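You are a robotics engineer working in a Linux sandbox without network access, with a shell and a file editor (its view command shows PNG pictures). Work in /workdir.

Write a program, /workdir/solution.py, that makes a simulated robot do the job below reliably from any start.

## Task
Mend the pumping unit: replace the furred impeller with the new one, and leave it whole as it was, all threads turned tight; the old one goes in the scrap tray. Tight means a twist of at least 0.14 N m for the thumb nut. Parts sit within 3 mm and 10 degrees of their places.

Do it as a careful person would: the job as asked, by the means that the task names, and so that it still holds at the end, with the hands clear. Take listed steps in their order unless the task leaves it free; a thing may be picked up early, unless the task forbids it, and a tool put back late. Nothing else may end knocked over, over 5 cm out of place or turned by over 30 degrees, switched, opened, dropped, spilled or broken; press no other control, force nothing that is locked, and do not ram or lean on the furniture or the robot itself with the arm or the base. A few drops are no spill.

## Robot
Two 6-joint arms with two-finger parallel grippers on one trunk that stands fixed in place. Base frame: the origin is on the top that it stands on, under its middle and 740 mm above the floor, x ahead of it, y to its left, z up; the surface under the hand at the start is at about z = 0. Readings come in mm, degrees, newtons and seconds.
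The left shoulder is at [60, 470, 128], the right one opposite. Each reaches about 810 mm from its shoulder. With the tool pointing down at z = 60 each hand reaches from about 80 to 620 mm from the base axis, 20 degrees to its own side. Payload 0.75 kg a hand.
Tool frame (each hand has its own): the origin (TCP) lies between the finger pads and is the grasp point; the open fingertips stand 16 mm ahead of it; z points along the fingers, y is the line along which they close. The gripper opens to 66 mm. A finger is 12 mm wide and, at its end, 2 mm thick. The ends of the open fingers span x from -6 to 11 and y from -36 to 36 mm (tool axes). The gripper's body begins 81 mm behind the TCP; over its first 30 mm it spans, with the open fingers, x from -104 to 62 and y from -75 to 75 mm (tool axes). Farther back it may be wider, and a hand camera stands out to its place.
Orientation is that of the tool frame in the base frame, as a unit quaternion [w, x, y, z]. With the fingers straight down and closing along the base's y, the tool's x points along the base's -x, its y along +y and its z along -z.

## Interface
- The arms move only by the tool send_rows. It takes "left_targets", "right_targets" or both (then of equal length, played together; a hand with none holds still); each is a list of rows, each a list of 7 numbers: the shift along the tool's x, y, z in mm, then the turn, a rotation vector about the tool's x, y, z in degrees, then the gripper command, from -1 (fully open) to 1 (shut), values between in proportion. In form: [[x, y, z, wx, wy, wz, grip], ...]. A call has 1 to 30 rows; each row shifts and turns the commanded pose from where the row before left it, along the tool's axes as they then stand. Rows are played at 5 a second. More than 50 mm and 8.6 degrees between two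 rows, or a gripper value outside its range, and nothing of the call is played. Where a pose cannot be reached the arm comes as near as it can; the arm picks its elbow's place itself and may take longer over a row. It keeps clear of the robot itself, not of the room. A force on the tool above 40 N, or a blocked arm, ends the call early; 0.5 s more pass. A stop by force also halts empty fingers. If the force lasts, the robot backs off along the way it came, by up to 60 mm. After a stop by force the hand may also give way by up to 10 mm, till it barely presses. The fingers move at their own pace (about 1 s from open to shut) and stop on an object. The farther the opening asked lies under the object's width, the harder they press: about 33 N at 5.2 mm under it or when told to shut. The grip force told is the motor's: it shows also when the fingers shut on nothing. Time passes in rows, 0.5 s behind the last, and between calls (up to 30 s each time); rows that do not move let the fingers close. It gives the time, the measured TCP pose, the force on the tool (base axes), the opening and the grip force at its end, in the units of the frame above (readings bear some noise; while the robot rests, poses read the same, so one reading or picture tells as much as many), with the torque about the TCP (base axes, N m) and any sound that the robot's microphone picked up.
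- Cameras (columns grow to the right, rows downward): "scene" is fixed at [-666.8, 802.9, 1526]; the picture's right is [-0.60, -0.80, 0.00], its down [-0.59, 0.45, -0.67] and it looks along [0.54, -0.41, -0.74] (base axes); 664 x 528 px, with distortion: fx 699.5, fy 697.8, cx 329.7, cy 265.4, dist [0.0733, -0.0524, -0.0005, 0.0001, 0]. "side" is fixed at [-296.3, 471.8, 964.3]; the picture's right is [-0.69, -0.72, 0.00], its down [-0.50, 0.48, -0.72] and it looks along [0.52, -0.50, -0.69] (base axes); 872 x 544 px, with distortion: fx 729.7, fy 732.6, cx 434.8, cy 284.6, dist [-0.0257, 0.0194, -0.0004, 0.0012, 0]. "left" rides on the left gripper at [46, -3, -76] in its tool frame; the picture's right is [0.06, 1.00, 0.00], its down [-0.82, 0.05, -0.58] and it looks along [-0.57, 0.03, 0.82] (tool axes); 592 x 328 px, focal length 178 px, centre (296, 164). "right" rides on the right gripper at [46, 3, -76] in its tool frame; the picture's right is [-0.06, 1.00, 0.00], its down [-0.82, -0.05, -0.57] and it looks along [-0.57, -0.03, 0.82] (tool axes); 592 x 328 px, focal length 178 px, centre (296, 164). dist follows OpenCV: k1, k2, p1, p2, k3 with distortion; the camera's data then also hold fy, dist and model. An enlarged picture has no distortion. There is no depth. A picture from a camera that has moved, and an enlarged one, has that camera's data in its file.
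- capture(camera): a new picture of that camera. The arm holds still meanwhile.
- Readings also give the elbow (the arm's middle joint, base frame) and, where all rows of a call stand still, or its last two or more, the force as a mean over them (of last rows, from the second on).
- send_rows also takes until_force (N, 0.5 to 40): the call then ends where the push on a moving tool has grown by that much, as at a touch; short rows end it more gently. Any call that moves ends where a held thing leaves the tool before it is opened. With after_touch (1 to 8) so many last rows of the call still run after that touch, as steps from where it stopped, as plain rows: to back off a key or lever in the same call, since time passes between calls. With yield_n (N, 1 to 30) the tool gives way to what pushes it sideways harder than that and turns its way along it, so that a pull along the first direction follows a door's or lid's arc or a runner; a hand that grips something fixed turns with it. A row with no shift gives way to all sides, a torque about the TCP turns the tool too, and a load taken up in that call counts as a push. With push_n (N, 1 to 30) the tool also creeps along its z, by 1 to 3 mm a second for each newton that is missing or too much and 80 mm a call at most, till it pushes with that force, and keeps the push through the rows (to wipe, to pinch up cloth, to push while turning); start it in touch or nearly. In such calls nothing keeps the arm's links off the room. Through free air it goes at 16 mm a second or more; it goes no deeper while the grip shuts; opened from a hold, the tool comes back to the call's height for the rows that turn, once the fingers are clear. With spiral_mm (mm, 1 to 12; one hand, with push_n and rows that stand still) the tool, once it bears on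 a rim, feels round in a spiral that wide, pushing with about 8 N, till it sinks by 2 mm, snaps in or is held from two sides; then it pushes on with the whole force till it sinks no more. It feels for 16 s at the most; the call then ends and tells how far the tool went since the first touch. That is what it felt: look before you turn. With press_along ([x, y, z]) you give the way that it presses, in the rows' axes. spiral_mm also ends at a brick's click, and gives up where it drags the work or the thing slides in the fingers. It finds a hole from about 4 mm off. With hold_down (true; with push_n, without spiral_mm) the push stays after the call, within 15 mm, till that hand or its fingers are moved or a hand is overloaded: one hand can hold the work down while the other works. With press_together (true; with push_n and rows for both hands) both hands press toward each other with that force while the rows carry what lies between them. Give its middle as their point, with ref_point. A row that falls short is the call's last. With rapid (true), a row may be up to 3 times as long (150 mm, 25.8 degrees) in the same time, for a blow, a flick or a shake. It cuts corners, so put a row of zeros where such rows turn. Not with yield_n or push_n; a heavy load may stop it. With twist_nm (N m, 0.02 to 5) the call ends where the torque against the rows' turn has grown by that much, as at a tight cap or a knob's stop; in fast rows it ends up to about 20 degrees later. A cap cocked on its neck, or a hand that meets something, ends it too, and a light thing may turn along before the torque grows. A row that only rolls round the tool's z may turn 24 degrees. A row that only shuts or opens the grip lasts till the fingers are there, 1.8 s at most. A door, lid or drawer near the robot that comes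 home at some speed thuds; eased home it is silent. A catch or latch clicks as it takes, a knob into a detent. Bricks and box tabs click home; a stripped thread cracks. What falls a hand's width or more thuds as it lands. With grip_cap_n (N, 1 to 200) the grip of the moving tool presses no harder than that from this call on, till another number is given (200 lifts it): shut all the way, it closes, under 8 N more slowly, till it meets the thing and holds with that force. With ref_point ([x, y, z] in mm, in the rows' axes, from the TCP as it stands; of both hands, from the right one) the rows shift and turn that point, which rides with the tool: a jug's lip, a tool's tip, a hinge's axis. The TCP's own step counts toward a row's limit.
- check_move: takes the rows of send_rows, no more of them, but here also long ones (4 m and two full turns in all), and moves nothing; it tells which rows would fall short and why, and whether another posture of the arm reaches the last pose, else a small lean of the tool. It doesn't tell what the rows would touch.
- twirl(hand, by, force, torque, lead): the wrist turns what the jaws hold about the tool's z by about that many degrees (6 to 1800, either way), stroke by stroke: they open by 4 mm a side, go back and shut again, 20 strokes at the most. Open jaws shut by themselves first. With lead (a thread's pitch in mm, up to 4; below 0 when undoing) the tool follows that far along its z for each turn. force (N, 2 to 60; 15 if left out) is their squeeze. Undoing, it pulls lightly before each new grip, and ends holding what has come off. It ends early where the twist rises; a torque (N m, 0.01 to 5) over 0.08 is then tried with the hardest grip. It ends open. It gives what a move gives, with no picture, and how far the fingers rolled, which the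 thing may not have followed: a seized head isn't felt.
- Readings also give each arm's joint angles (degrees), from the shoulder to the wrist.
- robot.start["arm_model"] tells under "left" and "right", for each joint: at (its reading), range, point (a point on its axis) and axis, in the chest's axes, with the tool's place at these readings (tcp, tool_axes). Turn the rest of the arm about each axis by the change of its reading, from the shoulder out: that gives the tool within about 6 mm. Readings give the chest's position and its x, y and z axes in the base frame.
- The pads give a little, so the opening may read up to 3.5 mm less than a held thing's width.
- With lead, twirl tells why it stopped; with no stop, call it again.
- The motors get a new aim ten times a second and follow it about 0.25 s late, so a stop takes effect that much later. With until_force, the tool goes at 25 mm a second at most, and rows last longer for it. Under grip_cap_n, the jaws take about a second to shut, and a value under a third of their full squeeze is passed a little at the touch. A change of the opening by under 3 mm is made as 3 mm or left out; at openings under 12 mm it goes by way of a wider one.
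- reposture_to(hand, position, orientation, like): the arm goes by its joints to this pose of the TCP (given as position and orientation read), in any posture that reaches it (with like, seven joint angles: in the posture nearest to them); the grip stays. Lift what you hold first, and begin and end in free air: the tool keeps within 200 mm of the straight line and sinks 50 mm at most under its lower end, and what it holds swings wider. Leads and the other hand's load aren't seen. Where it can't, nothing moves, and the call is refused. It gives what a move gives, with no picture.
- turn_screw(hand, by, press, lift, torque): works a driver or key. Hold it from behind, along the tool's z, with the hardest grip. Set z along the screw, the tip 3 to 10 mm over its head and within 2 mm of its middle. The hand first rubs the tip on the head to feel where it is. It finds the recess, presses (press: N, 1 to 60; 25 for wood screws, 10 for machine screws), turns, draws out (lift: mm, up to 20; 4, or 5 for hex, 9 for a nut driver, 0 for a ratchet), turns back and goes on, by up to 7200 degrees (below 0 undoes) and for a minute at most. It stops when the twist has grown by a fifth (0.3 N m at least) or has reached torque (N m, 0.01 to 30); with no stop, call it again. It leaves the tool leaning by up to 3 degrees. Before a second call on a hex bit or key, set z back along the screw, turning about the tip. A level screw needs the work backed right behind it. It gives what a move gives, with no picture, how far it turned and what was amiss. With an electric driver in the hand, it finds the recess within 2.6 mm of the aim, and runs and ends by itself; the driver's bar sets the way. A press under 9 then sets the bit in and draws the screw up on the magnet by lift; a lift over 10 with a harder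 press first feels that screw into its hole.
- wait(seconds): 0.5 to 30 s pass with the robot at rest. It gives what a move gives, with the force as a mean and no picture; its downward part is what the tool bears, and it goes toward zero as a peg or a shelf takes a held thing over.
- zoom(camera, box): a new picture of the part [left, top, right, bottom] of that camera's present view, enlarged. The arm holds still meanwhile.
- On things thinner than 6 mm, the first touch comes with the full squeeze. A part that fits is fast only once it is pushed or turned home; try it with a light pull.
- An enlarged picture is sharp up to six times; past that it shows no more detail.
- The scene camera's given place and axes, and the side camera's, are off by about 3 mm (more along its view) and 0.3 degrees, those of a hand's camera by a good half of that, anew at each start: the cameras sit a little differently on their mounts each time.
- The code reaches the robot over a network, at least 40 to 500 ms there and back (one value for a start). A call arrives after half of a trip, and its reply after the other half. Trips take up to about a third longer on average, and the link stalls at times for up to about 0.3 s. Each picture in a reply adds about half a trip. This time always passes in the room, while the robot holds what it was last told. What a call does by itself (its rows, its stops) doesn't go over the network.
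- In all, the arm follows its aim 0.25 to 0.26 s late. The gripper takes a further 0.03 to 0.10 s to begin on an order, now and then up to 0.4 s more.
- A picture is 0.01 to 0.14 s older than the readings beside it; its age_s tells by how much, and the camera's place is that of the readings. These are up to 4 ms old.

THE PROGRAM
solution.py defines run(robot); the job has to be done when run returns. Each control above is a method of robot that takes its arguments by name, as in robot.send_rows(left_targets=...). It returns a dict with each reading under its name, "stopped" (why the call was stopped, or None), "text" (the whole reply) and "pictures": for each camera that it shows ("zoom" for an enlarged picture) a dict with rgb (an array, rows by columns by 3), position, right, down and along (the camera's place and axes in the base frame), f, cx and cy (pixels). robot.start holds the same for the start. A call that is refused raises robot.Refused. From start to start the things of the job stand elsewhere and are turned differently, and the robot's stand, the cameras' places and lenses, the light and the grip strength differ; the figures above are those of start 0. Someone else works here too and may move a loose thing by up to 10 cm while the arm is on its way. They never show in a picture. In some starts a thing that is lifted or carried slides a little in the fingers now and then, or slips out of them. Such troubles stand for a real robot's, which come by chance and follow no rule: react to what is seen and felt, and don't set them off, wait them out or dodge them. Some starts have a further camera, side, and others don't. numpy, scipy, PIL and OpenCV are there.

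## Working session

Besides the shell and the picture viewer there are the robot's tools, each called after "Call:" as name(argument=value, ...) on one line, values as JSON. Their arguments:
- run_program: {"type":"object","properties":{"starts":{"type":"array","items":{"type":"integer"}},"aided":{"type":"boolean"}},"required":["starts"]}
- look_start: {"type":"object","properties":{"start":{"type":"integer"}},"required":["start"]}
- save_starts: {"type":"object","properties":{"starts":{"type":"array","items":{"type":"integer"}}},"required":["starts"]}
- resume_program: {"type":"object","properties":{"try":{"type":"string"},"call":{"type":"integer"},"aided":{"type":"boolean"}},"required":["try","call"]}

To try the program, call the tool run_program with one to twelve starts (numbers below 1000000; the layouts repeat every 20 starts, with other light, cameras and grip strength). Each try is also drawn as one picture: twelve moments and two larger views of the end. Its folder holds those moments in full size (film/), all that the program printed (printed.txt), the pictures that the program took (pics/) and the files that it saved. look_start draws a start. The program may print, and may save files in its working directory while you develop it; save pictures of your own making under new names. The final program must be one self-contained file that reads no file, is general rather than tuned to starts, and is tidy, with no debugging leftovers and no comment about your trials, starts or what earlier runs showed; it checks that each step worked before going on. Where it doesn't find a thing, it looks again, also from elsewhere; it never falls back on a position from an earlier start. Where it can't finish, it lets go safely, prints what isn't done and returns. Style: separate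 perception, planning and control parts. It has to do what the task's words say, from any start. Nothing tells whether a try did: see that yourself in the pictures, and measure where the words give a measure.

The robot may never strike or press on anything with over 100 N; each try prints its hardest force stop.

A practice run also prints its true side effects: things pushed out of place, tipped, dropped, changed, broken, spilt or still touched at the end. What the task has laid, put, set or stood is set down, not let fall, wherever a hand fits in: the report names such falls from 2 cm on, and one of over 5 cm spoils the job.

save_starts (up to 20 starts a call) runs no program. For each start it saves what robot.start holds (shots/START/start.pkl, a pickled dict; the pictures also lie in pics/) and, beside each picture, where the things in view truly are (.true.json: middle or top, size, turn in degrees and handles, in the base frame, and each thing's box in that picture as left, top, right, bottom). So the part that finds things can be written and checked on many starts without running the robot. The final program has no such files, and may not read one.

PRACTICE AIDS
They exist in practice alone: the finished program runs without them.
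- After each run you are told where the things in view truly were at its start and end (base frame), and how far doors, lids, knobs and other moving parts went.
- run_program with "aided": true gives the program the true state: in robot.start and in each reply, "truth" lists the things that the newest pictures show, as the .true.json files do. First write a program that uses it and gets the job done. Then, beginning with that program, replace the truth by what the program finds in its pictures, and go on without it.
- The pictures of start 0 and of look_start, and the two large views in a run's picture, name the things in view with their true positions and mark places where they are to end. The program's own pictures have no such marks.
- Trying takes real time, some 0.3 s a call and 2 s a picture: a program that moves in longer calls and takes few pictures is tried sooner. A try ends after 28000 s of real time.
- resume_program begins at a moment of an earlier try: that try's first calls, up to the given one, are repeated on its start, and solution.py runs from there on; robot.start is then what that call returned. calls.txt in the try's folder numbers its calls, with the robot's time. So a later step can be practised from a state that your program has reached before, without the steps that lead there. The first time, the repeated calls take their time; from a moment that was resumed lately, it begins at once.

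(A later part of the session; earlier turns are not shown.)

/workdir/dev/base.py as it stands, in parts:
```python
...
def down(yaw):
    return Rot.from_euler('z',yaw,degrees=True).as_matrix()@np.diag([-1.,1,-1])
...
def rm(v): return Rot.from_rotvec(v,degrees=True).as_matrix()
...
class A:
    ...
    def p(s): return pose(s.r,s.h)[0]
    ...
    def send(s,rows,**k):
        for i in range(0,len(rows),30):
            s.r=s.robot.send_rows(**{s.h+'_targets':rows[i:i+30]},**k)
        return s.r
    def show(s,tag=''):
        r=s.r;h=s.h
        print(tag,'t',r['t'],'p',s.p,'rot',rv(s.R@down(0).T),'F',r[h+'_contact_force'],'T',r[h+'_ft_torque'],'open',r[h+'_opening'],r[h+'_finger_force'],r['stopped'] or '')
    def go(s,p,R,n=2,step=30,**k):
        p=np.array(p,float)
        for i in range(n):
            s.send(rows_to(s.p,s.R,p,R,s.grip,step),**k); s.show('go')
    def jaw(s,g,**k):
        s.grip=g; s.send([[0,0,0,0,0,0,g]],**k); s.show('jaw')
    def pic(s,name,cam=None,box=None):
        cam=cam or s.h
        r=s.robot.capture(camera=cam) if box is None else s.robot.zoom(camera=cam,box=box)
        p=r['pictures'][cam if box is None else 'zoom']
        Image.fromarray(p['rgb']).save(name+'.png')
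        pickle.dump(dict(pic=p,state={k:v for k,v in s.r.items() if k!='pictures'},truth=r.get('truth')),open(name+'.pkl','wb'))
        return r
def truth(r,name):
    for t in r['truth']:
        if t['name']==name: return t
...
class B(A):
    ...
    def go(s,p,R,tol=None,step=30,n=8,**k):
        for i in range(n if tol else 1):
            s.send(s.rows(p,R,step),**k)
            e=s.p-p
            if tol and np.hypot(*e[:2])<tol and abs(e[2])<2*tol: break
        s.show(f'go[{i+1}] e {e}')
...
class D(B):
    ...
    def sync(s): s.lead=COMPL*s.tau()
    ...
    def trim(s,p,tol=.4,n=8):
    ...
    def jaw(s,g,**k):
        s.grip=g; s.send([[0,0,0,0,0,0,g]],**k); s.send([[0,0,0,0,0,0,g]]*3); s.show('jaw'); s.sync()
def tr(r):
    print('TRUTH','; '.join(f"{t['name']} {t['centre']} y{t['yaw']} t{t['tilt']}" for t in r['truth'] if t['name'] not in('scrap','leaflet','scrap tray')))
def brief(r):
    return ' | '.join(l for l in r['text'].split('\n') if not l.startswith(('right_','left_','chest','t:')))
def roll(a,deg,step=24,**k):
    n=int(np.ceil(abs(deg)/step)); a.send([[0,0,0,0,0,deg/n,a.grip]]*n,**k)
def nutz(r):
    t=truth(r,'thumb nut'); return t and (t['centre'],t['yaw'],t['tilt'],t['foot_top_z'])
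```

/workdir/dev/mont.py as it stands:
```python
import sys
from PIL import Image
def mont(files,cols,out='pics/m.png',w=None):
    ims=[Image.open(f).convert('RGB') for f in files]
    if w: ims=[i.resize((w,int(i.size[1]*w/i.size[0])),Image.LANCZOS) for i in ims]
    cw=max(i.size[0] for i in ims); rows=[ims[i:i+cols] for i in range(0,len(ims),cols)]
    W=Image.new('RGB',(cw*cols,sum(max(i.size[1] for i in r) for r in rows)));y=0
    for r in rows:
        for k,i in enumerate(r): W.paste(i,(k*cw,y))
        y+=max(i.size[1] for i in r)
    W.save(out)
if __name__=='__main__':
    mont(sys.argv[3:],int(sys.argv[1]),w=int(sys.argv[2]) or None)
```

View /workdir/pics/m.png

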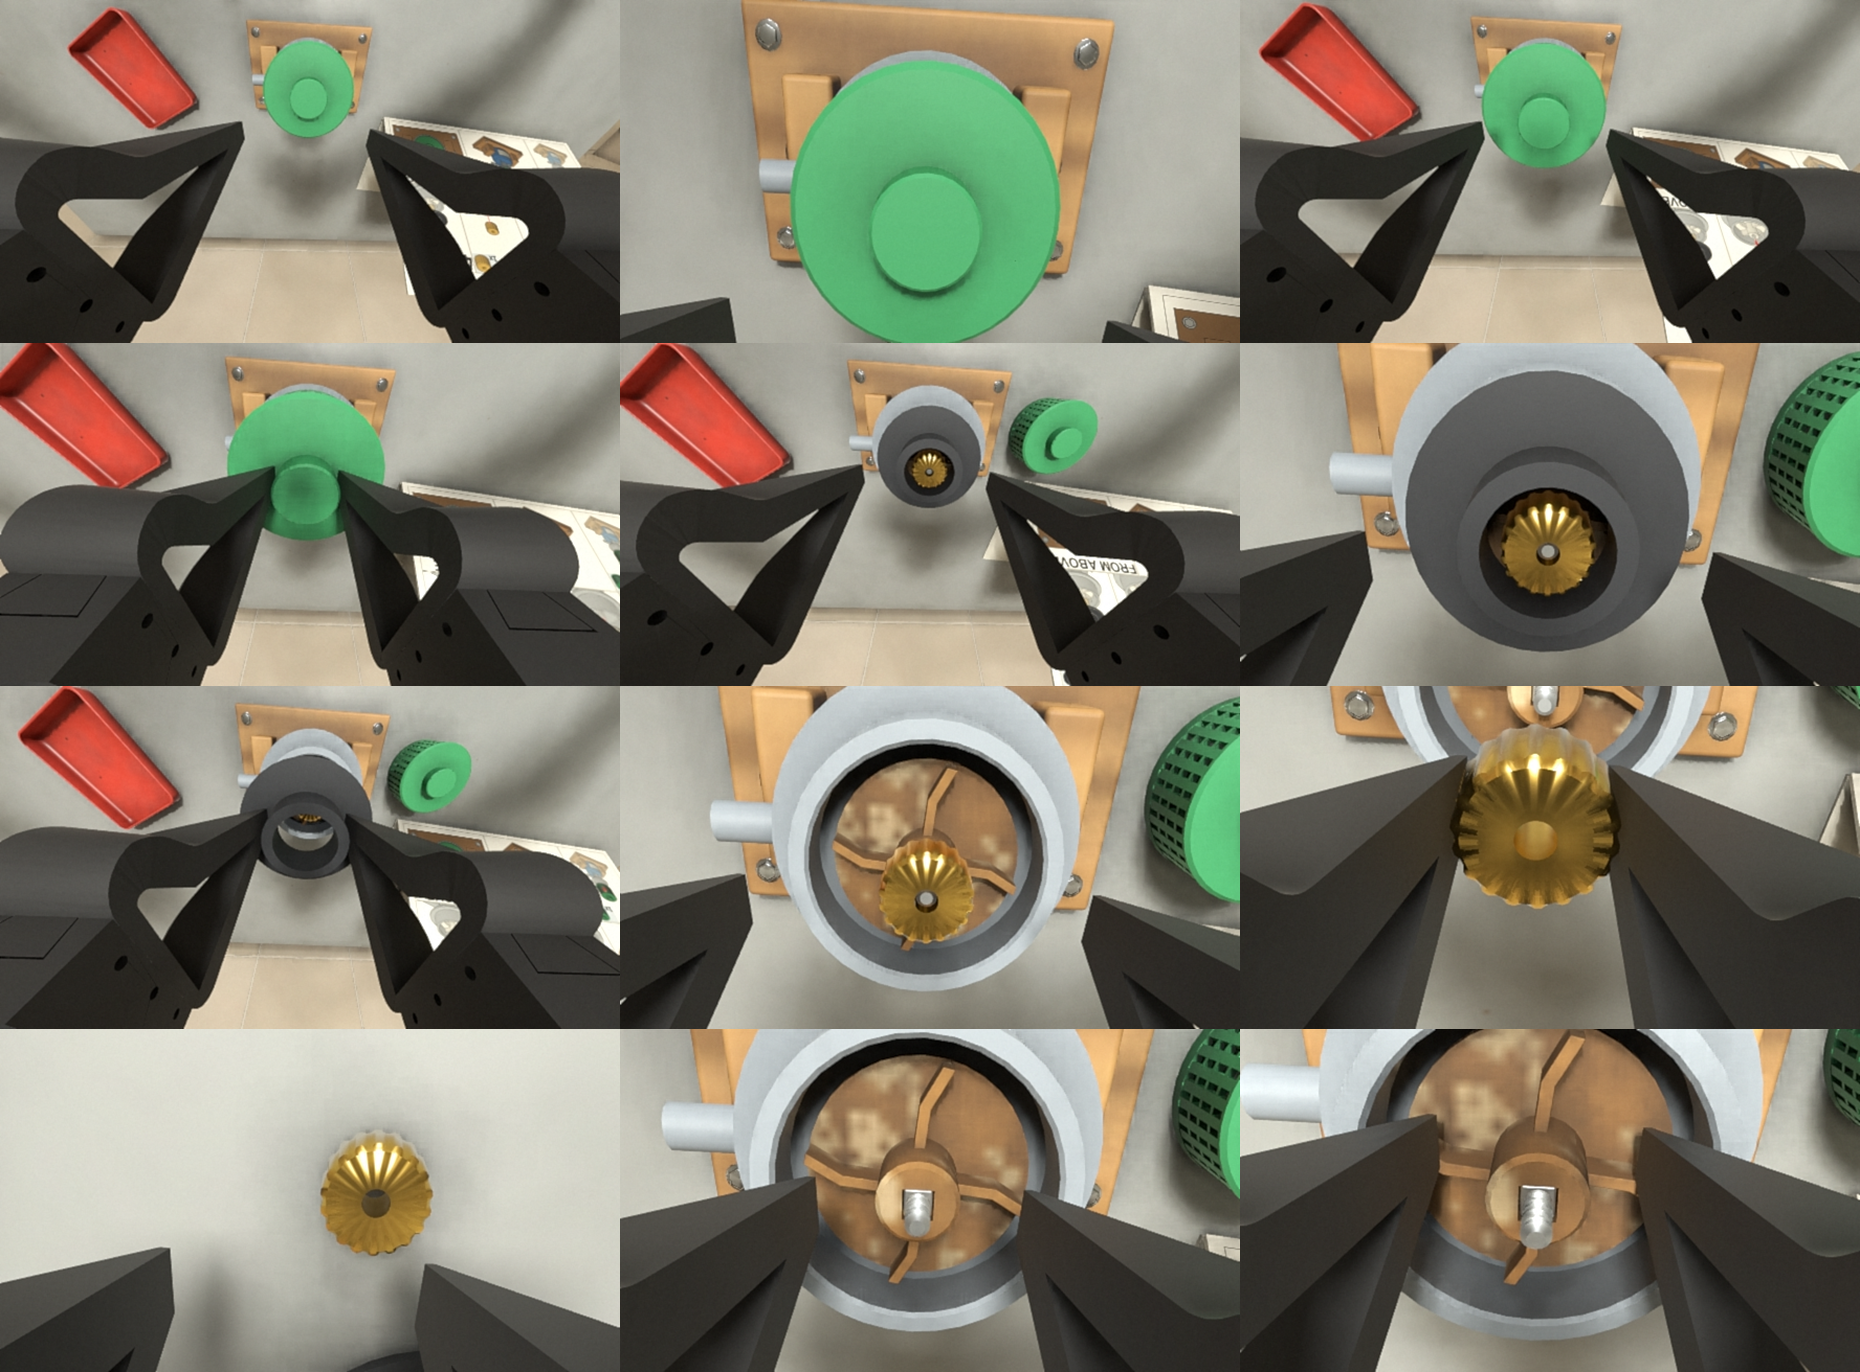

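```bash
cd /workdir; tail -3 runs/018_start9/calls.txt | cut -c1-200; cat > dev/e13.py <<'E'
def run(robot):
    a=D(robot,'left')
    C=rm([-.8,0,.7])
    a.go([130,110,250],C@down(0)); a.go([130,110,50],C@down(0)); a.go([130,110,15],C@down(0),step=2,until_force=6)
    a.jaw(-.1); a.go([130,110,90],C@down(0)); tr(a.pic('g0',box=[226,40,366,150]))
    R=C@down(-19)
    a.go([130,60,120],R);a.go([187,-16,120],R); tr(a.pic('g1')); a.pic('g1z',box=[236,40,356,130])
    a.go([187,-17,60],R); a.trim([187,-17]); a.pic('g2z',box=[226,50,366,170])
    a.go([187,-17,29],R,step=4); a.trim([187,-17]); a.pic('g3z',box=[226,80,366,200])
    a.jaw(1,grip_cap_n=200); tr(a.pic('g4z',box=[226,80,366,200]))
    a.go([187,-17,60],R,step=5); a.go([187,-17,230],R); tr(a.pic('g5z',box=[226,80,366,200]))
    X,Y=299.7,98.7; R=C@down(0)
    a.go([X,Y,230],R); a.go([X,Y,208],R,step=5); a.trim([X,Y]); tr(a.pic('g6z',box=[206,40,386,200]))
    a.pic('g6s','scene',box=[290,235,350,300])
E
cat dev/base.py dev/e13.py > solution.py
```

```text
178 330.4 s send_rows
179 333.1 s send_rows
180 333.4 s zoom
```

Call:
resume_program(try="018_start9", call=179, aided=true)

```text
start 9: the program ran to its end; ended at 398 s after 36 calls; force stops 0; side effects: cp impeller is still touched; picture: runs/019_start9/film.png
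truly, at the start (base frame, mm): new impeller middle [187.0, -16.0, 11.0], turned -19.0 degrees; inlet cover middle [300.0, 100.0, 166.0], turned -90.0 degrees; strainer middle [300.0, 100.0, 168.0], turned -90.0 degrees; scrap top [322.0, -190.0, 4.0], turned -61.0 degrees; leaflet middle [489.0, 454.0, 133.0], turned -95.0 degrees; scrap tray middle [322.0, -190.0, 13.0], turned -61.0 degrees
truly, at the end (base frame, mm): new impeller middle [298.0, 100.0, 188.0], turned 1.0 degrees; thumb nut middle [120.0, 203.0, 7.0], turned -109.0 degrees; inlet cover middle [192.0, 225.0, 12.0], turned -90.0 degrees; strainer middle [300.0, 260.0, 34.0], turned -90.0 degrees; furred impeller middle [131.0, 112.0, 11.0], turned -122.0 degrees; scrap top [322.0, -190.0, 4.0], turned -61.0 degrees; scrap tray middle [322.0, -190.0, 13.0], turned -61.0 degrees; leaflet middle [489.0, 454.0, 133.0], turned -95.0 degrees
open 36.7 0.1 
go e [-2.1 -0.6 -1. ] [-0.14 -0.07  0.24] t 353.4 p [184.9 -16.6 119. ] rot [ -0.92  -0.23 -18.06] F [-2.7, 11.9, -2.2] T [-0.28, -0.01, 0.02] open 36.7 0.0 
TRUTH new impeller [187.0, -16.0, 11.0] y-19.0 t0; thumb nut [120.0, 203.0, 7.0] y-109.0 t0; inlet cover [192.0, 225.0, 12.0] y-90.0 t0; strainer [300.0, 260.0, 34.0] y-90.0 t0; furred impeller [131.0, 112.0, 11.0] y-122.0 t0
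go e [-0.8 -1.4  1.5] [ 0.23  0.09 -0.23] t 356.7 p [186.2 -18.4  61.5] rot [ -0.58   0.   -18.53] F [0.6, -1.3, 3.9] T [0.24, 0.1, 0.0] open 36.7 0.1 
trim [0.8 1.4] [ 0.3 -0.8] [-0.3 -0.2] t 360.4 p [187.3 -16.8  59.1] rot [ -0.35   0.12 -18.53] F [0.1, -2.9, 2.9] T [0.29, 0.08, 0.0] open 36.7 0.1 
go e [0.4 1.6 1.1] [ 0.25  0.21 -0.23] t 364.2 p [187.4 -15.4  30.1] rot [ -0.58   0.12 -18.53] F [-0.2, 1.0, 2.8] T [0.26, 0.04, -0.02] open 36.7 0.1 
trim [-0.4 -1.6] [-0.7 -0.7] [-0.7 -0.7] [-0.7  0.3] [-0.6  0.3] [-0.6  0.3] [ 0.6 -0.4] [ 0.7 -0.4] t 378.9 p [186.3 -16.7  29.8] rot [ -0.81  -0.23 -18.75] F [-0.8, 3.0, 4.1] T [-0.03, -0.06, 0.01] open 36.3 0.0 
jaw t 382.3 p [186.6 -17.2  29.4] rot [ -1.04  -0.35 -18.75] F [1.0, -3.8, 6.4] T [0.31, -0.12, -0.02] open 16.8 31.3 
TRUTH new impeller [186.0, -14.0, 11.0] y-19.0 t0; inlet cover [192.0, 225.0, 12.0] y-90.0 t0; strainer [300.0, 260.0, 34.0] y-90.0 t0; furred impeller [131.0, 112.0, 11.0] y-122.0 t0
go e [ 0.2 -2.8  7.8] [-0.97 -0.17  0.24] t 386.0 p [187.2 -19.8  67.8] rot [ -1.73  -0.46 -18.06] F [1.7, -8.4, -1.3] T [0.21, -0.03, 0.0] open 16.8 32.1 
go e [ 1.3 -0.1  0.8] [ 0.08 -0.11 -0.  ] t 388.9 p [188.3 -17.1 230.8] rot [ -0.69  -0.23 -18.3 ] F [-3.7, 15.1, -6.8] T [-0.25, -0.03, -0.04] open 16.8 31.6 
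TRUTH new impeller [187.0, -15.0, 212.0] y-18.0 t0; inlet cover [192.0, 225.0, 12.0] y-90.0 t0; strainer [300.0, 260.0, 34.0] y-90.0 t0; furred impeller [131.0, 112.0, 11.0] y-122.0 t0
go e [ 0.3 -0.1 -1.5] [-0.24  0.69 -0.02] t 392.3 p [300.   98.6 228.5] rot [-1.03  0.69  0.69] F [6.7, -11.0, 4.7] T [0.32, 0.1, -0.02] open 16.8 32.0 
go e [ 0.9  1.8 -2.4] [ 0.34  0.46 -0.02] t 394.9 p [300.6 100.5 205.6] rot [-0.46  0.46  0.69] F [6.7, -10.0, 3.1] T [0.16, 0.23, -0.02] open 16.8 31.8 
trim [-0.9 -1.8] [0.2 0.1] t 396.8 p [299.5  98.6 205.4] rot [-0.8   0.11  0.69] F [6.7, -7.8, 2.7] T [0.18, 0.21, -0.02] open 16.8 31.8 
TRUTH new impeller [298.0, 100.0, 188.0] y1.0 t1; inlet cover [192.0, 225.0, 12.0] y-90.0 t0; strainer [300.0, 260.0, 34.0] y-90.0 t0; furred impeller [131.0, 112.0, 11.0] y-122.0 t0
```

```bash
cd /workdir; cd runs/019_start9; ls; cd ../..; python3 dev/mont.py 3 620 runs/019_start9/{g0,g1,g1z,g2z,g3z,g4z,g5z,g6z,g6s}.png && echo ok
```

```text
calls.txt
film
film.png
g0.pkl
g0.png
g1.pkl
g1.png
g1z.pkl
g1z.png
g2z.pkl
g2z.png
g3z.pkl
g3z.png
g4z.pkl
g4z.png
g5z.pkl
g5z.png
g6s.pkl
g6s.png
g6z.pkl
g6z.png
pics
printed.txt
solution.py
ok
```

View /workdir/pics/m.png

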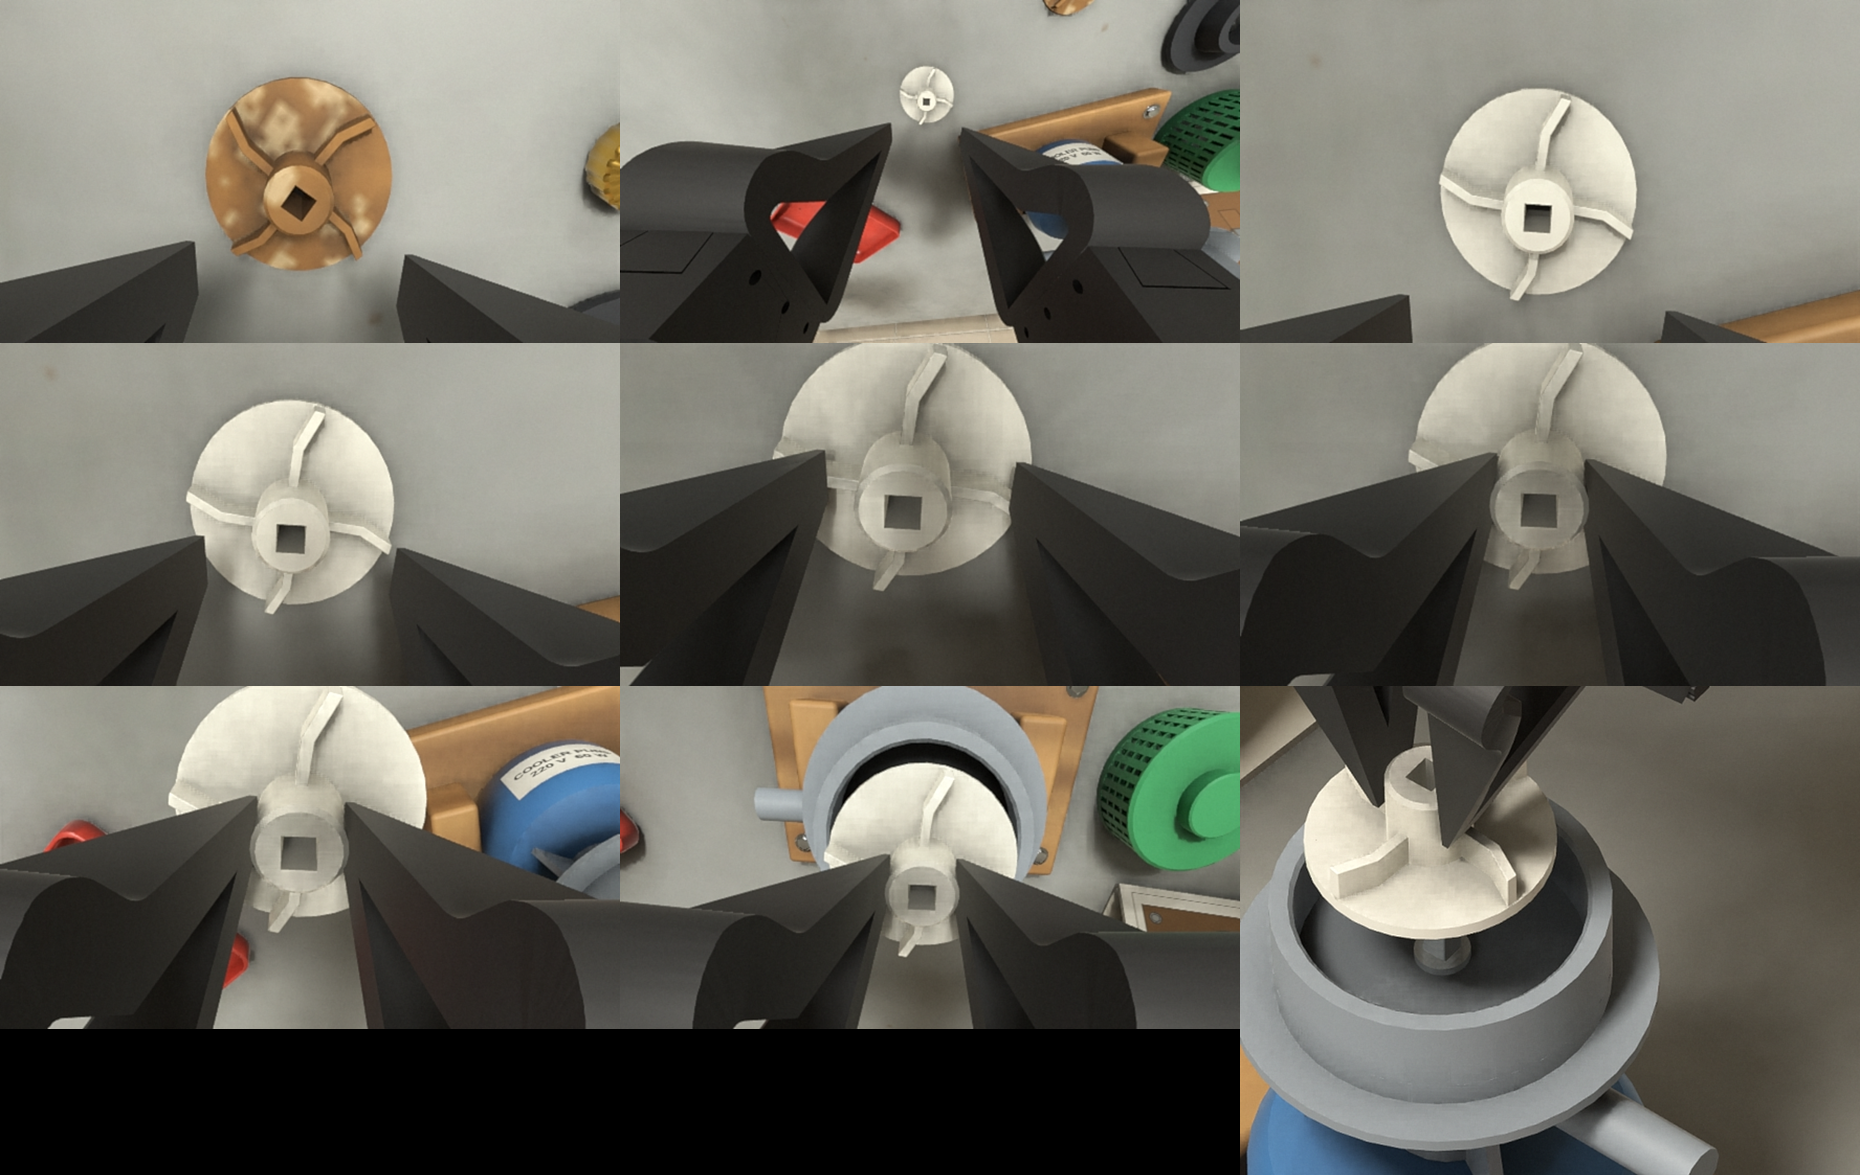

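```bash
cd /workdir; tail -3 runs/019_start9/calls.txt | cut -c1-200; cat > dev/e14.py <<'E'
def run(robot):
    a=D(robot,'left')
    C=rm([-.8,0,.7])
    X,Y=301.2,98.7; R=C@down(-1)
    a.go([X,Y,198],R,step=3); a.trim([X,Y]); tr(a.pic('h0',box=[206,40,386,200]))
    for z in [192,186,180,175,170,166,162,158]:
        a.go([X,Y,z],R,step=2); t=truth(a.r,'new impeller'); print('   ',a.r['left_mean force'],t['centre'],t['yaw'],t['tilt'])
        if a.r['left_mean force'][2]>25: break
    tr(a.pic('h1',box=[206,40,386,200]))
    a.pic('h1s','scene',box=[290,235,350,300])
E
cat dev/base.py dev/e14.py > solution.py
```

```text
213 396.8 s send_rows
214 397.1 s zoom
215 397.7 s zoom
```

Call:
resume_program(try="019_start9", call=213, aided=true)

```text
start 9: the program ran to its end; ended at 427 s after 13 calls; force stops 0; side effects: cp impeller is still touched; picture: runs/020_start9/film.png
truly, at the start (base frame, mm): new impeller middle [187.0, -16.0, 11.0], turned -19.0 degrees; inlet cover middle [300.0, 100.0, 166.0], turned -90.0 degrees; strainer middle [300.0, 100.0, 168.0], turned -90.0 degrees; scrap top [322.0, -190.0, 4.0], turned -61.0 degrees; leaflet middle [489.0, 454.0, 133.0], turned -95.0 degrees; scrap tray middle [322.0, -190.0, 13.0], turned -61.0 degrees
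truly, at the end (base frame, mm): new impeller middle [300.0, 100.0, 165.0], turned 0.0 degrees; thumb nut middle [120.0, 203.0, 7.0], turned -109.0 degrees; inlet cover middle [192.0, 225.0, 12.0], turned -90.0 degrees; strainer middle [300.0, 260.0, 34.0], turned -90.0 degrees; furred impeller middle [131.0, 112.0, 11.0], turned -122.0 degrees; scrap top [322.0, -190.0, 4.0], turned -61.0 degrees; scrap tray middle [322.0, -190.0, 13.0], turned -61.0 degrees; leaflet middle [489.0, 454.0, 133.0], turned -95.0 degrees
go e [-0.4  0.2  1.1] [-0.12 -0.11 -0.04] t 399.0 p [300.8  98.9 199.1] rot [-0.92 -0.11 -0.34] F [3.1, -4.3, 1.7] T [0.02, 0.07, 0.04] open 16.8 31.9 
trim [ 0.4 -0.2] [ 0.3 -0.2] t 400.9 p [300.9  98.9 199.2] rot [-0.92 -0.11 -0.46] F [-0.7, -1.4, 0.3] T [-0.03, 0.04, 0.03] open 16.8 32.4 
TRUTH new impeller [299.0, 100.0, 181.0] y-1.0 t0; thumb nut [120.0, 203.0, 7.0] y-109.0 t0; inlet cover [192.0, 225.0, 12.0] y-90.0 t0; strainer [300.0, 260.0, 34.0] y-90.0 t0; furred impeller [131.0, 112.0, 11.0] y-122.0 t0
go e [-0.5  1.  -2.2] [-0.   -0.11  0.3 ] t 404.0 p [300.7  99.7 189.8] rot [-0.8  -0.11  0.  ] F [2.6, -2.8, 3.3] T [0.22, 0.16, -0.02] open 16.8 32.2 
    [2.65, -2.84, 3.39] [299.0, 101.0, 172.0] 0.0 0
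go e [0.3 0.2 1.7] [ 0.23 -0.11 -0.04] t 406.1 p [301.5  98.9 187.7] rot [-0.57 -0.11 -0.34] F [-2.3, 3.9, 3.5] T [0.02, 0.03, 0.04] open 16.8 32.2 
    [-2.35, 4.56, 3.66] [300.0, 100.0, 170.0] 0.0 0
go e [ 0.6 -0.3  4.1] [-0.35 -0.11  0.07] t 408.5 p [301.8  98.4 184.1] rot [-1.15 -0.11 -0.23] F [3.2, -6.1, 9.2] T [0.27, 0.19, 0.03] open 16.8 32.2 
    [3.93, -5.92, 10.43] [300.0, 100.0, 166.0] 0.0 1
go e [0.3 0.2 9.1] [-1.26 -0.79 -0.27] t 411.2 p [301.5  98.9 184.1] rot [-2.06 -0.8  -0.57] F [4.6, -4.7, 9.3] T [0.26, 0.25, 0.03] open 16.8 31.9 
    [4.03, -5.28, 9.36] [300.0, 100.0, 166.0] -1.0 1
go e [ 0.3  0.1 13.9] [-1.27 -1.02 -0.15] t 414.4 p [301.5  98.8 183.9] rot [-2.06 -1.03 -0.46] F [-0.6, 4.0, 9.3] T [0.26, 0.04, 0.0] open 16.8 32.3 
    [-1.15, 3.1, 9.63] [300.0, 100.0, 166.0] 0.0 1
go e [ 0.2  0.4 17.6] [-2.18 -1.36  0.08] t 417.9 p [301.4  99.1 183.6] rot [-2.98 -1.37 -0.23] F [2.4, -0.3, 13.6] T [0.46, 0.27, 0.02] open 16.8 31.5 
    [1.93, -0.64, 13.1] [300.0, 100.0, 166.0] 0.0 2
go e [ 0.1  0.4 21.5] [-2.18 -1.7   0.31] t 421.7 p [301.3  99.1 183.5] rot [-2.98 -1.72  0.  ] F [-1.0, 2.7, 11.0] T [0.4, 0.37, 0.01] open 16.8 31.9 
    [-0.54, 2.75, 11.19] [300.0, 100.0, 166.0] 0.0 2
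go e [ 0.2  0.4 25. ] [-2.53 -1.59 -0.15] t 426.0 p [301.4  99.1 183. ] rot [-3.33 -1.61 -0.46] F [-3.5, 7.3, 13.1] T [0.4, 0.34, 0.02] open 16.8 32.5 
    [-3.76, 7.05, 13.14] [300.0, 100.0, 165.0] 0.0 3
TRUTH new impeller [300.0, 100.0, 165.0] y0.0 t3; thumb nut [120.0, 203.0, 7.0] y-109.0 t0; inlet cover [192.0, 225.0, 12.0] y-90.0 t0; strainer [300.0, 260.0, 34.0] y-90.0 t0; furred impeller [131.0, 112.0, 11.0] y-122.0 t0
```

```bash
cd /workdir; tail -14 runs/020_start9/calls.txt | cut -c1-200; cat > dev/e15.py <<'E'
def run(robot):
    a=D(robot,'left')
    for f in (10,15,20,25,30):
        a.send([[0,0,0,0,0,0,1]]*10,push_n=f); a.show(f'push{f}'); t=truth(a.r,'new impeller'); print('   ',brief(a.r),t['centre'],t['yaw'],t['tilt'])
    tr(a.pic('h1',box=[206,40,386,200]))
E
cat dev/base.py dev/e15.py > solution.py
```

```text
213 396.8 s send_rows
214 399.0 s send_rows
215 400.9 s send_rows
216 401.2 s zoom
217 404.0 s send_rows
218 406.1 s send_rows
219 408.5 s send_rows
220 411.2 s send_rows
221 414.4 s send_rows
222 417.9 s send_rows
223 421.7 s send_rows
224 426.0 s send_rows
225 426.3 s zoom
226 427.0 s zoom
```

Call:
resume_program(try="020_start9", call=219, aided=true)

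```text
start 9: the program ran to its end; ended at 423 s after 6 calls; force stops 0; side effects: cp impeller is still touched; picture: runs/021_start9/film.png
truly, at the start (base frame, mm): new impeller middle [187.0, -16.0, 11.0], turned -19.0 degrees; inlet cover middle [300.0, 100.0, 166.0], turned -90.0 degrees; strainer middle [300.0, 100.0, 168.0], turned -90.0 degrees; scrap top [322.0, -190.0, 4.0], turned -61.0 degrees; leaflet middle [489.0, 454.0, 133.0], turned -95.0 degrees; scrap tray middle [322.0, -190.0, 13.0], turned -61.0 degrees
truly, at the end (base frame, mm): new impeller middle [300.0, 100.0, 153.0], turned 0.0 degrees; thumb nut middle [120.0, 203.0, 7.0], turned -109.0 degrees; inlet cover middle [192.0, 225.0, 12.0], turned -90.0 degrees; strainer middle [300.0, 260.0, 34.0], turned -90.0 degrees; furred impeller middle [131.0, 112.0, 11.0], turned -122.0 degrees; scrap top [322.0, -190.0, 4.0], turned -61.0 degrees; scrap tray middle [322.0, -190.0, 13.0], turned -61.0 degrees; leaflet middle [489.0, 454.0, 133.0], turned -95.0 degrees
push10 t 411.3 p [301.9  98.4 182.1] rot [-1.6  -0.34 -0.23] F [3.8, -5.7, 12.7] T [0.33, 0.15, 0.03] open 16.8 31.9 
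    left joints allow a turn about the tool's z of: [230.0, -120.0] [300.0, 100.0, 164.0] 0.0 1
push15 t 414.1 p [301.8  98.6 176.1] rot [-2.06 -0.69 -0.23] F [3.3, -3.4, 15.8] T [0.34, 0.22, -0.02] open 16.8 31.4 
    left joints allow a turn about the tool's z of: [230.0, -120.0] [300.0, 100.0, 158.0] 0.0 1
push20 t 416.9 p [301.6  98.9 170.6] rot [-2.75 -1.03 -0.11] F [0.7, -0.1, 24.0] T [0.63, 0.36, 0.03] open 16.8 32.3 
    left joints allow a turn about the tool's z of: [230.0, -120.0] [300.0, 100.0, 153.0] 0.0 2
push25 t 419.7 p [301.5  99.1 170.6] rot [-3.21 -1.37 -0.11] F [-0.6, 1.8, 30.3] T [0.77, 0.41, 0.05] open 16.8 31.9 
    left joints allow a turn about the tool's z of: [230.0, -120.0] [300.0, 100.0, 153.0] 0.0 2
push30 t 422.5 p [301.4  99.2 170.7] rot [-3.55 -1.61 -0.23] F [-1.2, 3.5, 31.8] T [0.88, 0.42, 0.03] open 16.8 32.6 
    left joints allow a turn about the tool's z of: [230.0, -120.0] [300.0, 100.0, 153.0] 0.0 3
TRUTH new impeller [300.0, 100.0, 153.0] y0.0 t3; thumb nut [120.0, 203.0, 7.0] y-109.0 t0; inlet cover [192.0, 225.0, 12.0] y-90.0 t0; strainer [300.0, 260.0, 34.0] y-90.0 t0; furred impeller [131.0, 112.0, 11.0] y-122.0 t0
```

```bash
cd /workdir; tail -7 runs/021_start9/calls.txt | cut -c1-200; for r in 016 017; do sed -n '/^def run/,$p' runs/${r}_start9/solution.py; done; cat > dev/e16.py <<'E'
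def run(robot):
    a=D(robot,'left')
    C=rm([-.8,0,.7]); X,Y=300.8,98.7
    for i in range(3):
        a.send([[0,0,-2,0,0,0,1]]+[[0,0,0,0,0,0,1]]*3); a.show('relax')
    a.jaw(.1); tr(a.r)
    a.go([X,Y,200],C@down(0),step=5); tr(a.pic('i0',box=[226,60,366,180]))
    a.go([X,Y,250],C@down(0)); R=C@down(0)
    a.go([120,200,250],R); a.go([120,200,50],R); a.trim([120.8,201.2]); tr(a.pic('i1',box=[236,70,356,170]))
    a.go([120.8,201.2,18.5],R,step=4); a.trim([120.8,201.2]); a.pic('i2',box=[236,90,356,190])
    a.jaw(1,grip_cap_n=25); a.go([120,200,60],R,step=10); a.go([120,200,250],R); a.go([X,Y,250],R)
    a.go([X,Y,200],R); a.trim([X,Y]); tr(a.pic('i3',box=[216,60,376,190]))
    a.pic('i3s','scene',box=[290,235,350,300])
E
cat dev/base.py dev/e16.py > solution.py
```

```text
219 408.5 s send_rows
220 411.3 s send_rows
221 414.1 s send_rows
222 416.9 s send_rows
223 419.7 s send_rows
224 422.5 s send_rows
225 422.8 s zoom
def run(robot):
    a=D(robot,'left')
    X,Y=297,98.5
    R=rm([-.8,0,.7])@down(40)
    a.jaw(.1)
    a.go([X,Y,190],R); a.trim([X,Y])
    a.go([X,Y,175],R,step=3); a.trim([X,Y]);a.pic('f2',box=[226,90,366,200])
    a.go([X,Y,163],R,step=2); a.trim([X,Y]); a.pic('f3',box=[226,90,366,200])
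    a.jaw(1,grip_cap_n=200)
    for i in range(25):
        a.send([[0,0,-1,0,0,0,1]]+[[0,0,0,0,0,0,1]]*3); print(a.p,a.r['left_mean force'],a.tau(),a.r['left_opening'],a.r['left_finger_force'],a.r['stopped'],truth(a.r,'furred impeller'))
    a.sync()
    a.go([X,Y,210],R,step=3)
    tr(a.pic('f4',box=[226,50,366,190]))
    a.go([X,Y,250],R); a.go([200,200,250],R)
    a.pic('f5s','scene',box=[290,245,350,300])
def run(robot):
    a=D(robot,'left')
    X,Y=299.5,98.8
    R=rm([-.8,0,.7])@down(33)
    a.jaw(.24)
    a.go([X,Y,190],R); a.trim([X,Y])
    a.go([X,Y,175],R,step=3); a.trim([X,Y])
    a.go([X,Y,164],R,step=2); a.trim([X,Y]); a.pic('f2',box=[226,90,366,200])
    a.jaw(1,grip_cap_n=200); a.pic('f3',box=[226,90,366,200])
    z0=a.p[2]
    for i in range(12):
        a.lead=a.lead*0
        q=a.q(); Jm=a.K.fk(q)[2]
        w=Jm[2]*180/np.pi/1000   # torque per newton of pull
        d=np.linalg.solve(Jm,[0,0,1,0,0,0])
        step=w*COMPL*2+d*.5+(np.sign(d)*DEAD-COMPL*a.tau())*(i==0)*[0,1,1,0,1,0]
        a.play([q+step]); t=truth(a.r,'furred impeller')
        print(a.p,rv(a.R@R.T),a.r['left_mean force'],a.tau(),a.r['left_opening'],a.r['stopped'],t['centre'][2],t['yaw'],t['tilt'])
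        if a.p[2]>z0+6: break
    a.sync()
    a.go([X,Y,210],R,step=3)
    tr(a.pic('f4',box=[226,50,366,190]))
    a.go([X,Y,250],R); a.go([200,200,250],R)
    a.pic('f5s','scene',box=[290,245,350,300])
```

Call:
resume_program(try="021_start9", call=223, aided=true)

```text
start 9: the program ran to its end; ended at 498 s after 42 calls; force stops 0; side effects: cp nut is still touched; picture: runs/022_start9/film.png
truly, at the start (base frame, mm): new impeller middle [187.0, -16.0, 11.0], turned -19.0 degrees; inlet cover middle [300.0, 100.0, 166.0], turned -90.0 degrees; strainer middle [300.0, 100.0, 168.0], turned -90.0 degrees; scrap top [322.0, -190.0, 4.0], turned -61.0 degrees; leaflet middle [489.0, 454.0, 133.0], turned -95.0 degrees; scrap tray middle [322.0, -190.0, 13.0], turned -61.0 degrees
truly, at the end (base frame, mm): new impeller middle [300.0, 100.0, 153.0], turned 0.0 degrees; thumb nut middle [297.0, 99.0, 187.0], turned -109.0 degrees; inlet cover middle [192.0, 225.0, 12.0], turned -90.0 degrees; strainer middle [300.0, 260.0, 34.0], turned -90.0 degrees; furred impeller middle [131.0, 112.0, 11.0], turned -122.0 degrees; scrap top [322.0, -190.0, 4.0], turned -61.0 degrees; scrap tray middle [322.0, -190.0, 13.0], turned -61.0 degrees; leaflet middle [489.0, 454.0, 133.0], turned -95.0 degrees
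0] y-90.0 t0; strainer [300.0, 260.0, 34.0] y-90.0 t0; furred impeller [131.0, 112.0, 11.0] y-122.0 t0
go e [-1.  -0.1 -2.8] [ 0.34  0.12 -0.13] t 433.9 p [299.8  98.6 247.2] rot [-0.46  0.11  0.57] F [0.8, 0.4, -4.6] T [-0.28, -0.11, 0.02] open 29.6 0.0 
go e [-1.4  0.4  1.3] [-0.46 -0.81 -0.24] t 436.9 p [118.6 200.4 251.3] rot [-1.26 -0.8   0.46] F [1.4, -6.9, 2.4] T [-0.19, 0.01, -0.02] open 29.6 0.1 
go e [0.2 1.1 2.2] [ 0.11  0.   -0.01] t 440.0 p [120.2 201.1  52.2] rot [-0.69  0.    0.69] F [-0.8, -0.6, 4.0] T [0.26, 0.0, -0.03] open 29.6 0.0 
trim [0.6 0.1] [ 0.3 -0.3] [-0.5 -0.9] [-0.5 -0.9] [-0.8  0.7] [-0.3  0.2] t 449.2 p [121.1 201.   49.5] rot [-0.69  0.    0.57] F [0.2, 1.5, -0.4] T [-0.28, -0.03, -0.04] open 29.6 0.0 
TRUTH new impeller [300.0, 100.0, 153.0] y0.0 t1; thumb nut [120.0, 203.0, 7.0] y-109.0 t0; inlet cover [192.0, 225.0, 12.0] y-90.0 t0; strainer [300.0, 260.0, 34.0] y-90.0 t0; furred impeller [131.0, 112.0, 11.0] y-122.0 t0
go e [-1.2  0.1 -0.5] [ 0.46  0.12 -0.01] t 453.0 p [119.6 201.3  18. ] rot [-0.34  0.11  0.69] F [0.1, -1.4, 3.7] T [0.27, 0.07, 0.0] open 29.6 0.0 
trim [ 1.2 -0.1] [ 0.8 -0.2] [ 0.8 -0.2] [ 0.6 -0.3] [ 0.6 -0.3] [ 0.7 -0.1] [ 0.7 -0.1] [ 0.7 -0.1] t 467.6 p [120.1 201.3  17.5] rot [-0.69  0.23  1.26] F [-7.7, 1.9, 11.3] T [0.09, 0.08, -0.16] open 29.2 0.0 
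jaw t 471.1 p [122.7 201.2  17.2] rot [-1.03  0.34  2.18] F [-1.7, 1.8, 12.3] T [0.51, 0.24, 0.06] open 20.3 24.0 
go e [ 2.9 -4.2  6.3] [-1.83 -0.81  0.22] t 473.8 p [122.9 195.8  66.3] rot [-2.64 -0.8   0.92] F [1.3, -0.1, -6.2] T [-0.3, -0.02, 0.01] open 20.3 24.5 
go e [-1.2  2.2  3.3] [-0.46 -0.24 -0.58] t 476.8 p [118.8 202.2 253.3] rot [-1.26 -0.23  0.11] F [0.2, 1.1, -5.4] T [-0.28, -0.1, -0.03] open 20.3 24.7 
go e [-1.4 -4.7 -1. ] [-0.12  0.34 -0.47] t 479.8 p [299.4  94.  249. ] rot [-0.92  0.34  0.23] F [-5.8, 8.7, -6.2] T [-0.22, -0.21, 0.04] open 20.3 23.9 
go e [-0.7  0.  -3.4] [ 0.57  0.81 -0.02] t 481.9 p [300.1  98.7 196.6] rot [-0.23  0.8   0.69] F [5.5, -10.0, 3.0] T [0.24, 0.19, -0.01] open 20.3 24.7 
trim [0.7 0. ] [-0.6 -1. ] [-0.6 -1.2] [-0.6 -1.2] [-1.8  0.2] [-0.5  1. ] [ 1.1 -1.1] [ 0.9 -1. ] t 496.6 p [301.5  97.9 197.7] rot [-0.92  0.23  0.57] F [1.8, -3.7, 0.2] T [0.16, 0.15, -0.02] open 20.3 24.1 
TRUTH new impeller [300.0, 100.0, 153.0] y0.0 t1; thumb nut [297.0, 99.0, 187.0] y-109.0 t0; inlet cover [192.0, 225.0, 12.0] y-90.0 t0; strainer [300.0, 260.0, 34.0] y-90.0 t0; furred impeller [131.0, 112.0, 11.0] y-122.0 t0
```

```bash
cd /workdir; tail -4 runs/022_start9/calls.txt | cut -c1-200; python3 dev/mont.py 3 620 runs/022_start9/{i0,i1,i2,i3,i3s}.png && echo ok; cat > dev/e17.py <<'E'
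def run(robot):
    a=D(robot,'left')
    C=rm([-.8,0,.7]); X,Y=304.2,99; R=C@down(0)
    a.go([X,Y,193],R,step=2); print(nutz(a.r))
    a.send([[0,0,0,0,0,0,1]]*8,push_n=4); a.show('push'); print(nutz(a.r))
    a.send([[0,0,0,0,0,0,1]]*8,push_n=6); a.show('push'); print(nutz(a.r))
    a.pic('j0s','scene',box=[290,235,350,300])
    a.jaw(0); print(nutz(a.r))
    q6=lambda: a.r['left_joint angles'][6]
    roll(a,q6()-160); a.show('back'); a.sync()
    a.go([299.8,98.7,184.5],a.R); a.trim([299.8,98.7],tol=.6,n=3); print(nutz(a.pic('j1',box=[236,100,356,190])))
    for i in range(10):
        a.jaw(1,grip_cap_n=25)
        n=int(np.ceil((q6()+160)/24))
        a.send([[0,0,0,0,0,(q6()+160)/n,1]]*n+[[0,0,0,0,0,0,1]]*2,push_n=3,twist_nm=.12); a.show('turn'); print(q6(),brief(a.r),nutz(a.r))
        if q6()>-140: break
        a.sync(); z=a.p[2]
        a.grip=0.0; a.send([[0,0,0,0,0,0,a.grip]])
        roll(a,q6()-160); a.sync()
    a.pic('j2',box=[236,100,356,190]); a.pic('j2s','scene',box=[290,235,350,300])
E
cat dev/base.py dev/e17.py > solution.py
```

```text
262 494.8 s send_rows
263 496.6 s send_rows
264 496.9 s zoom
265 497.5 s zoom
ok
```

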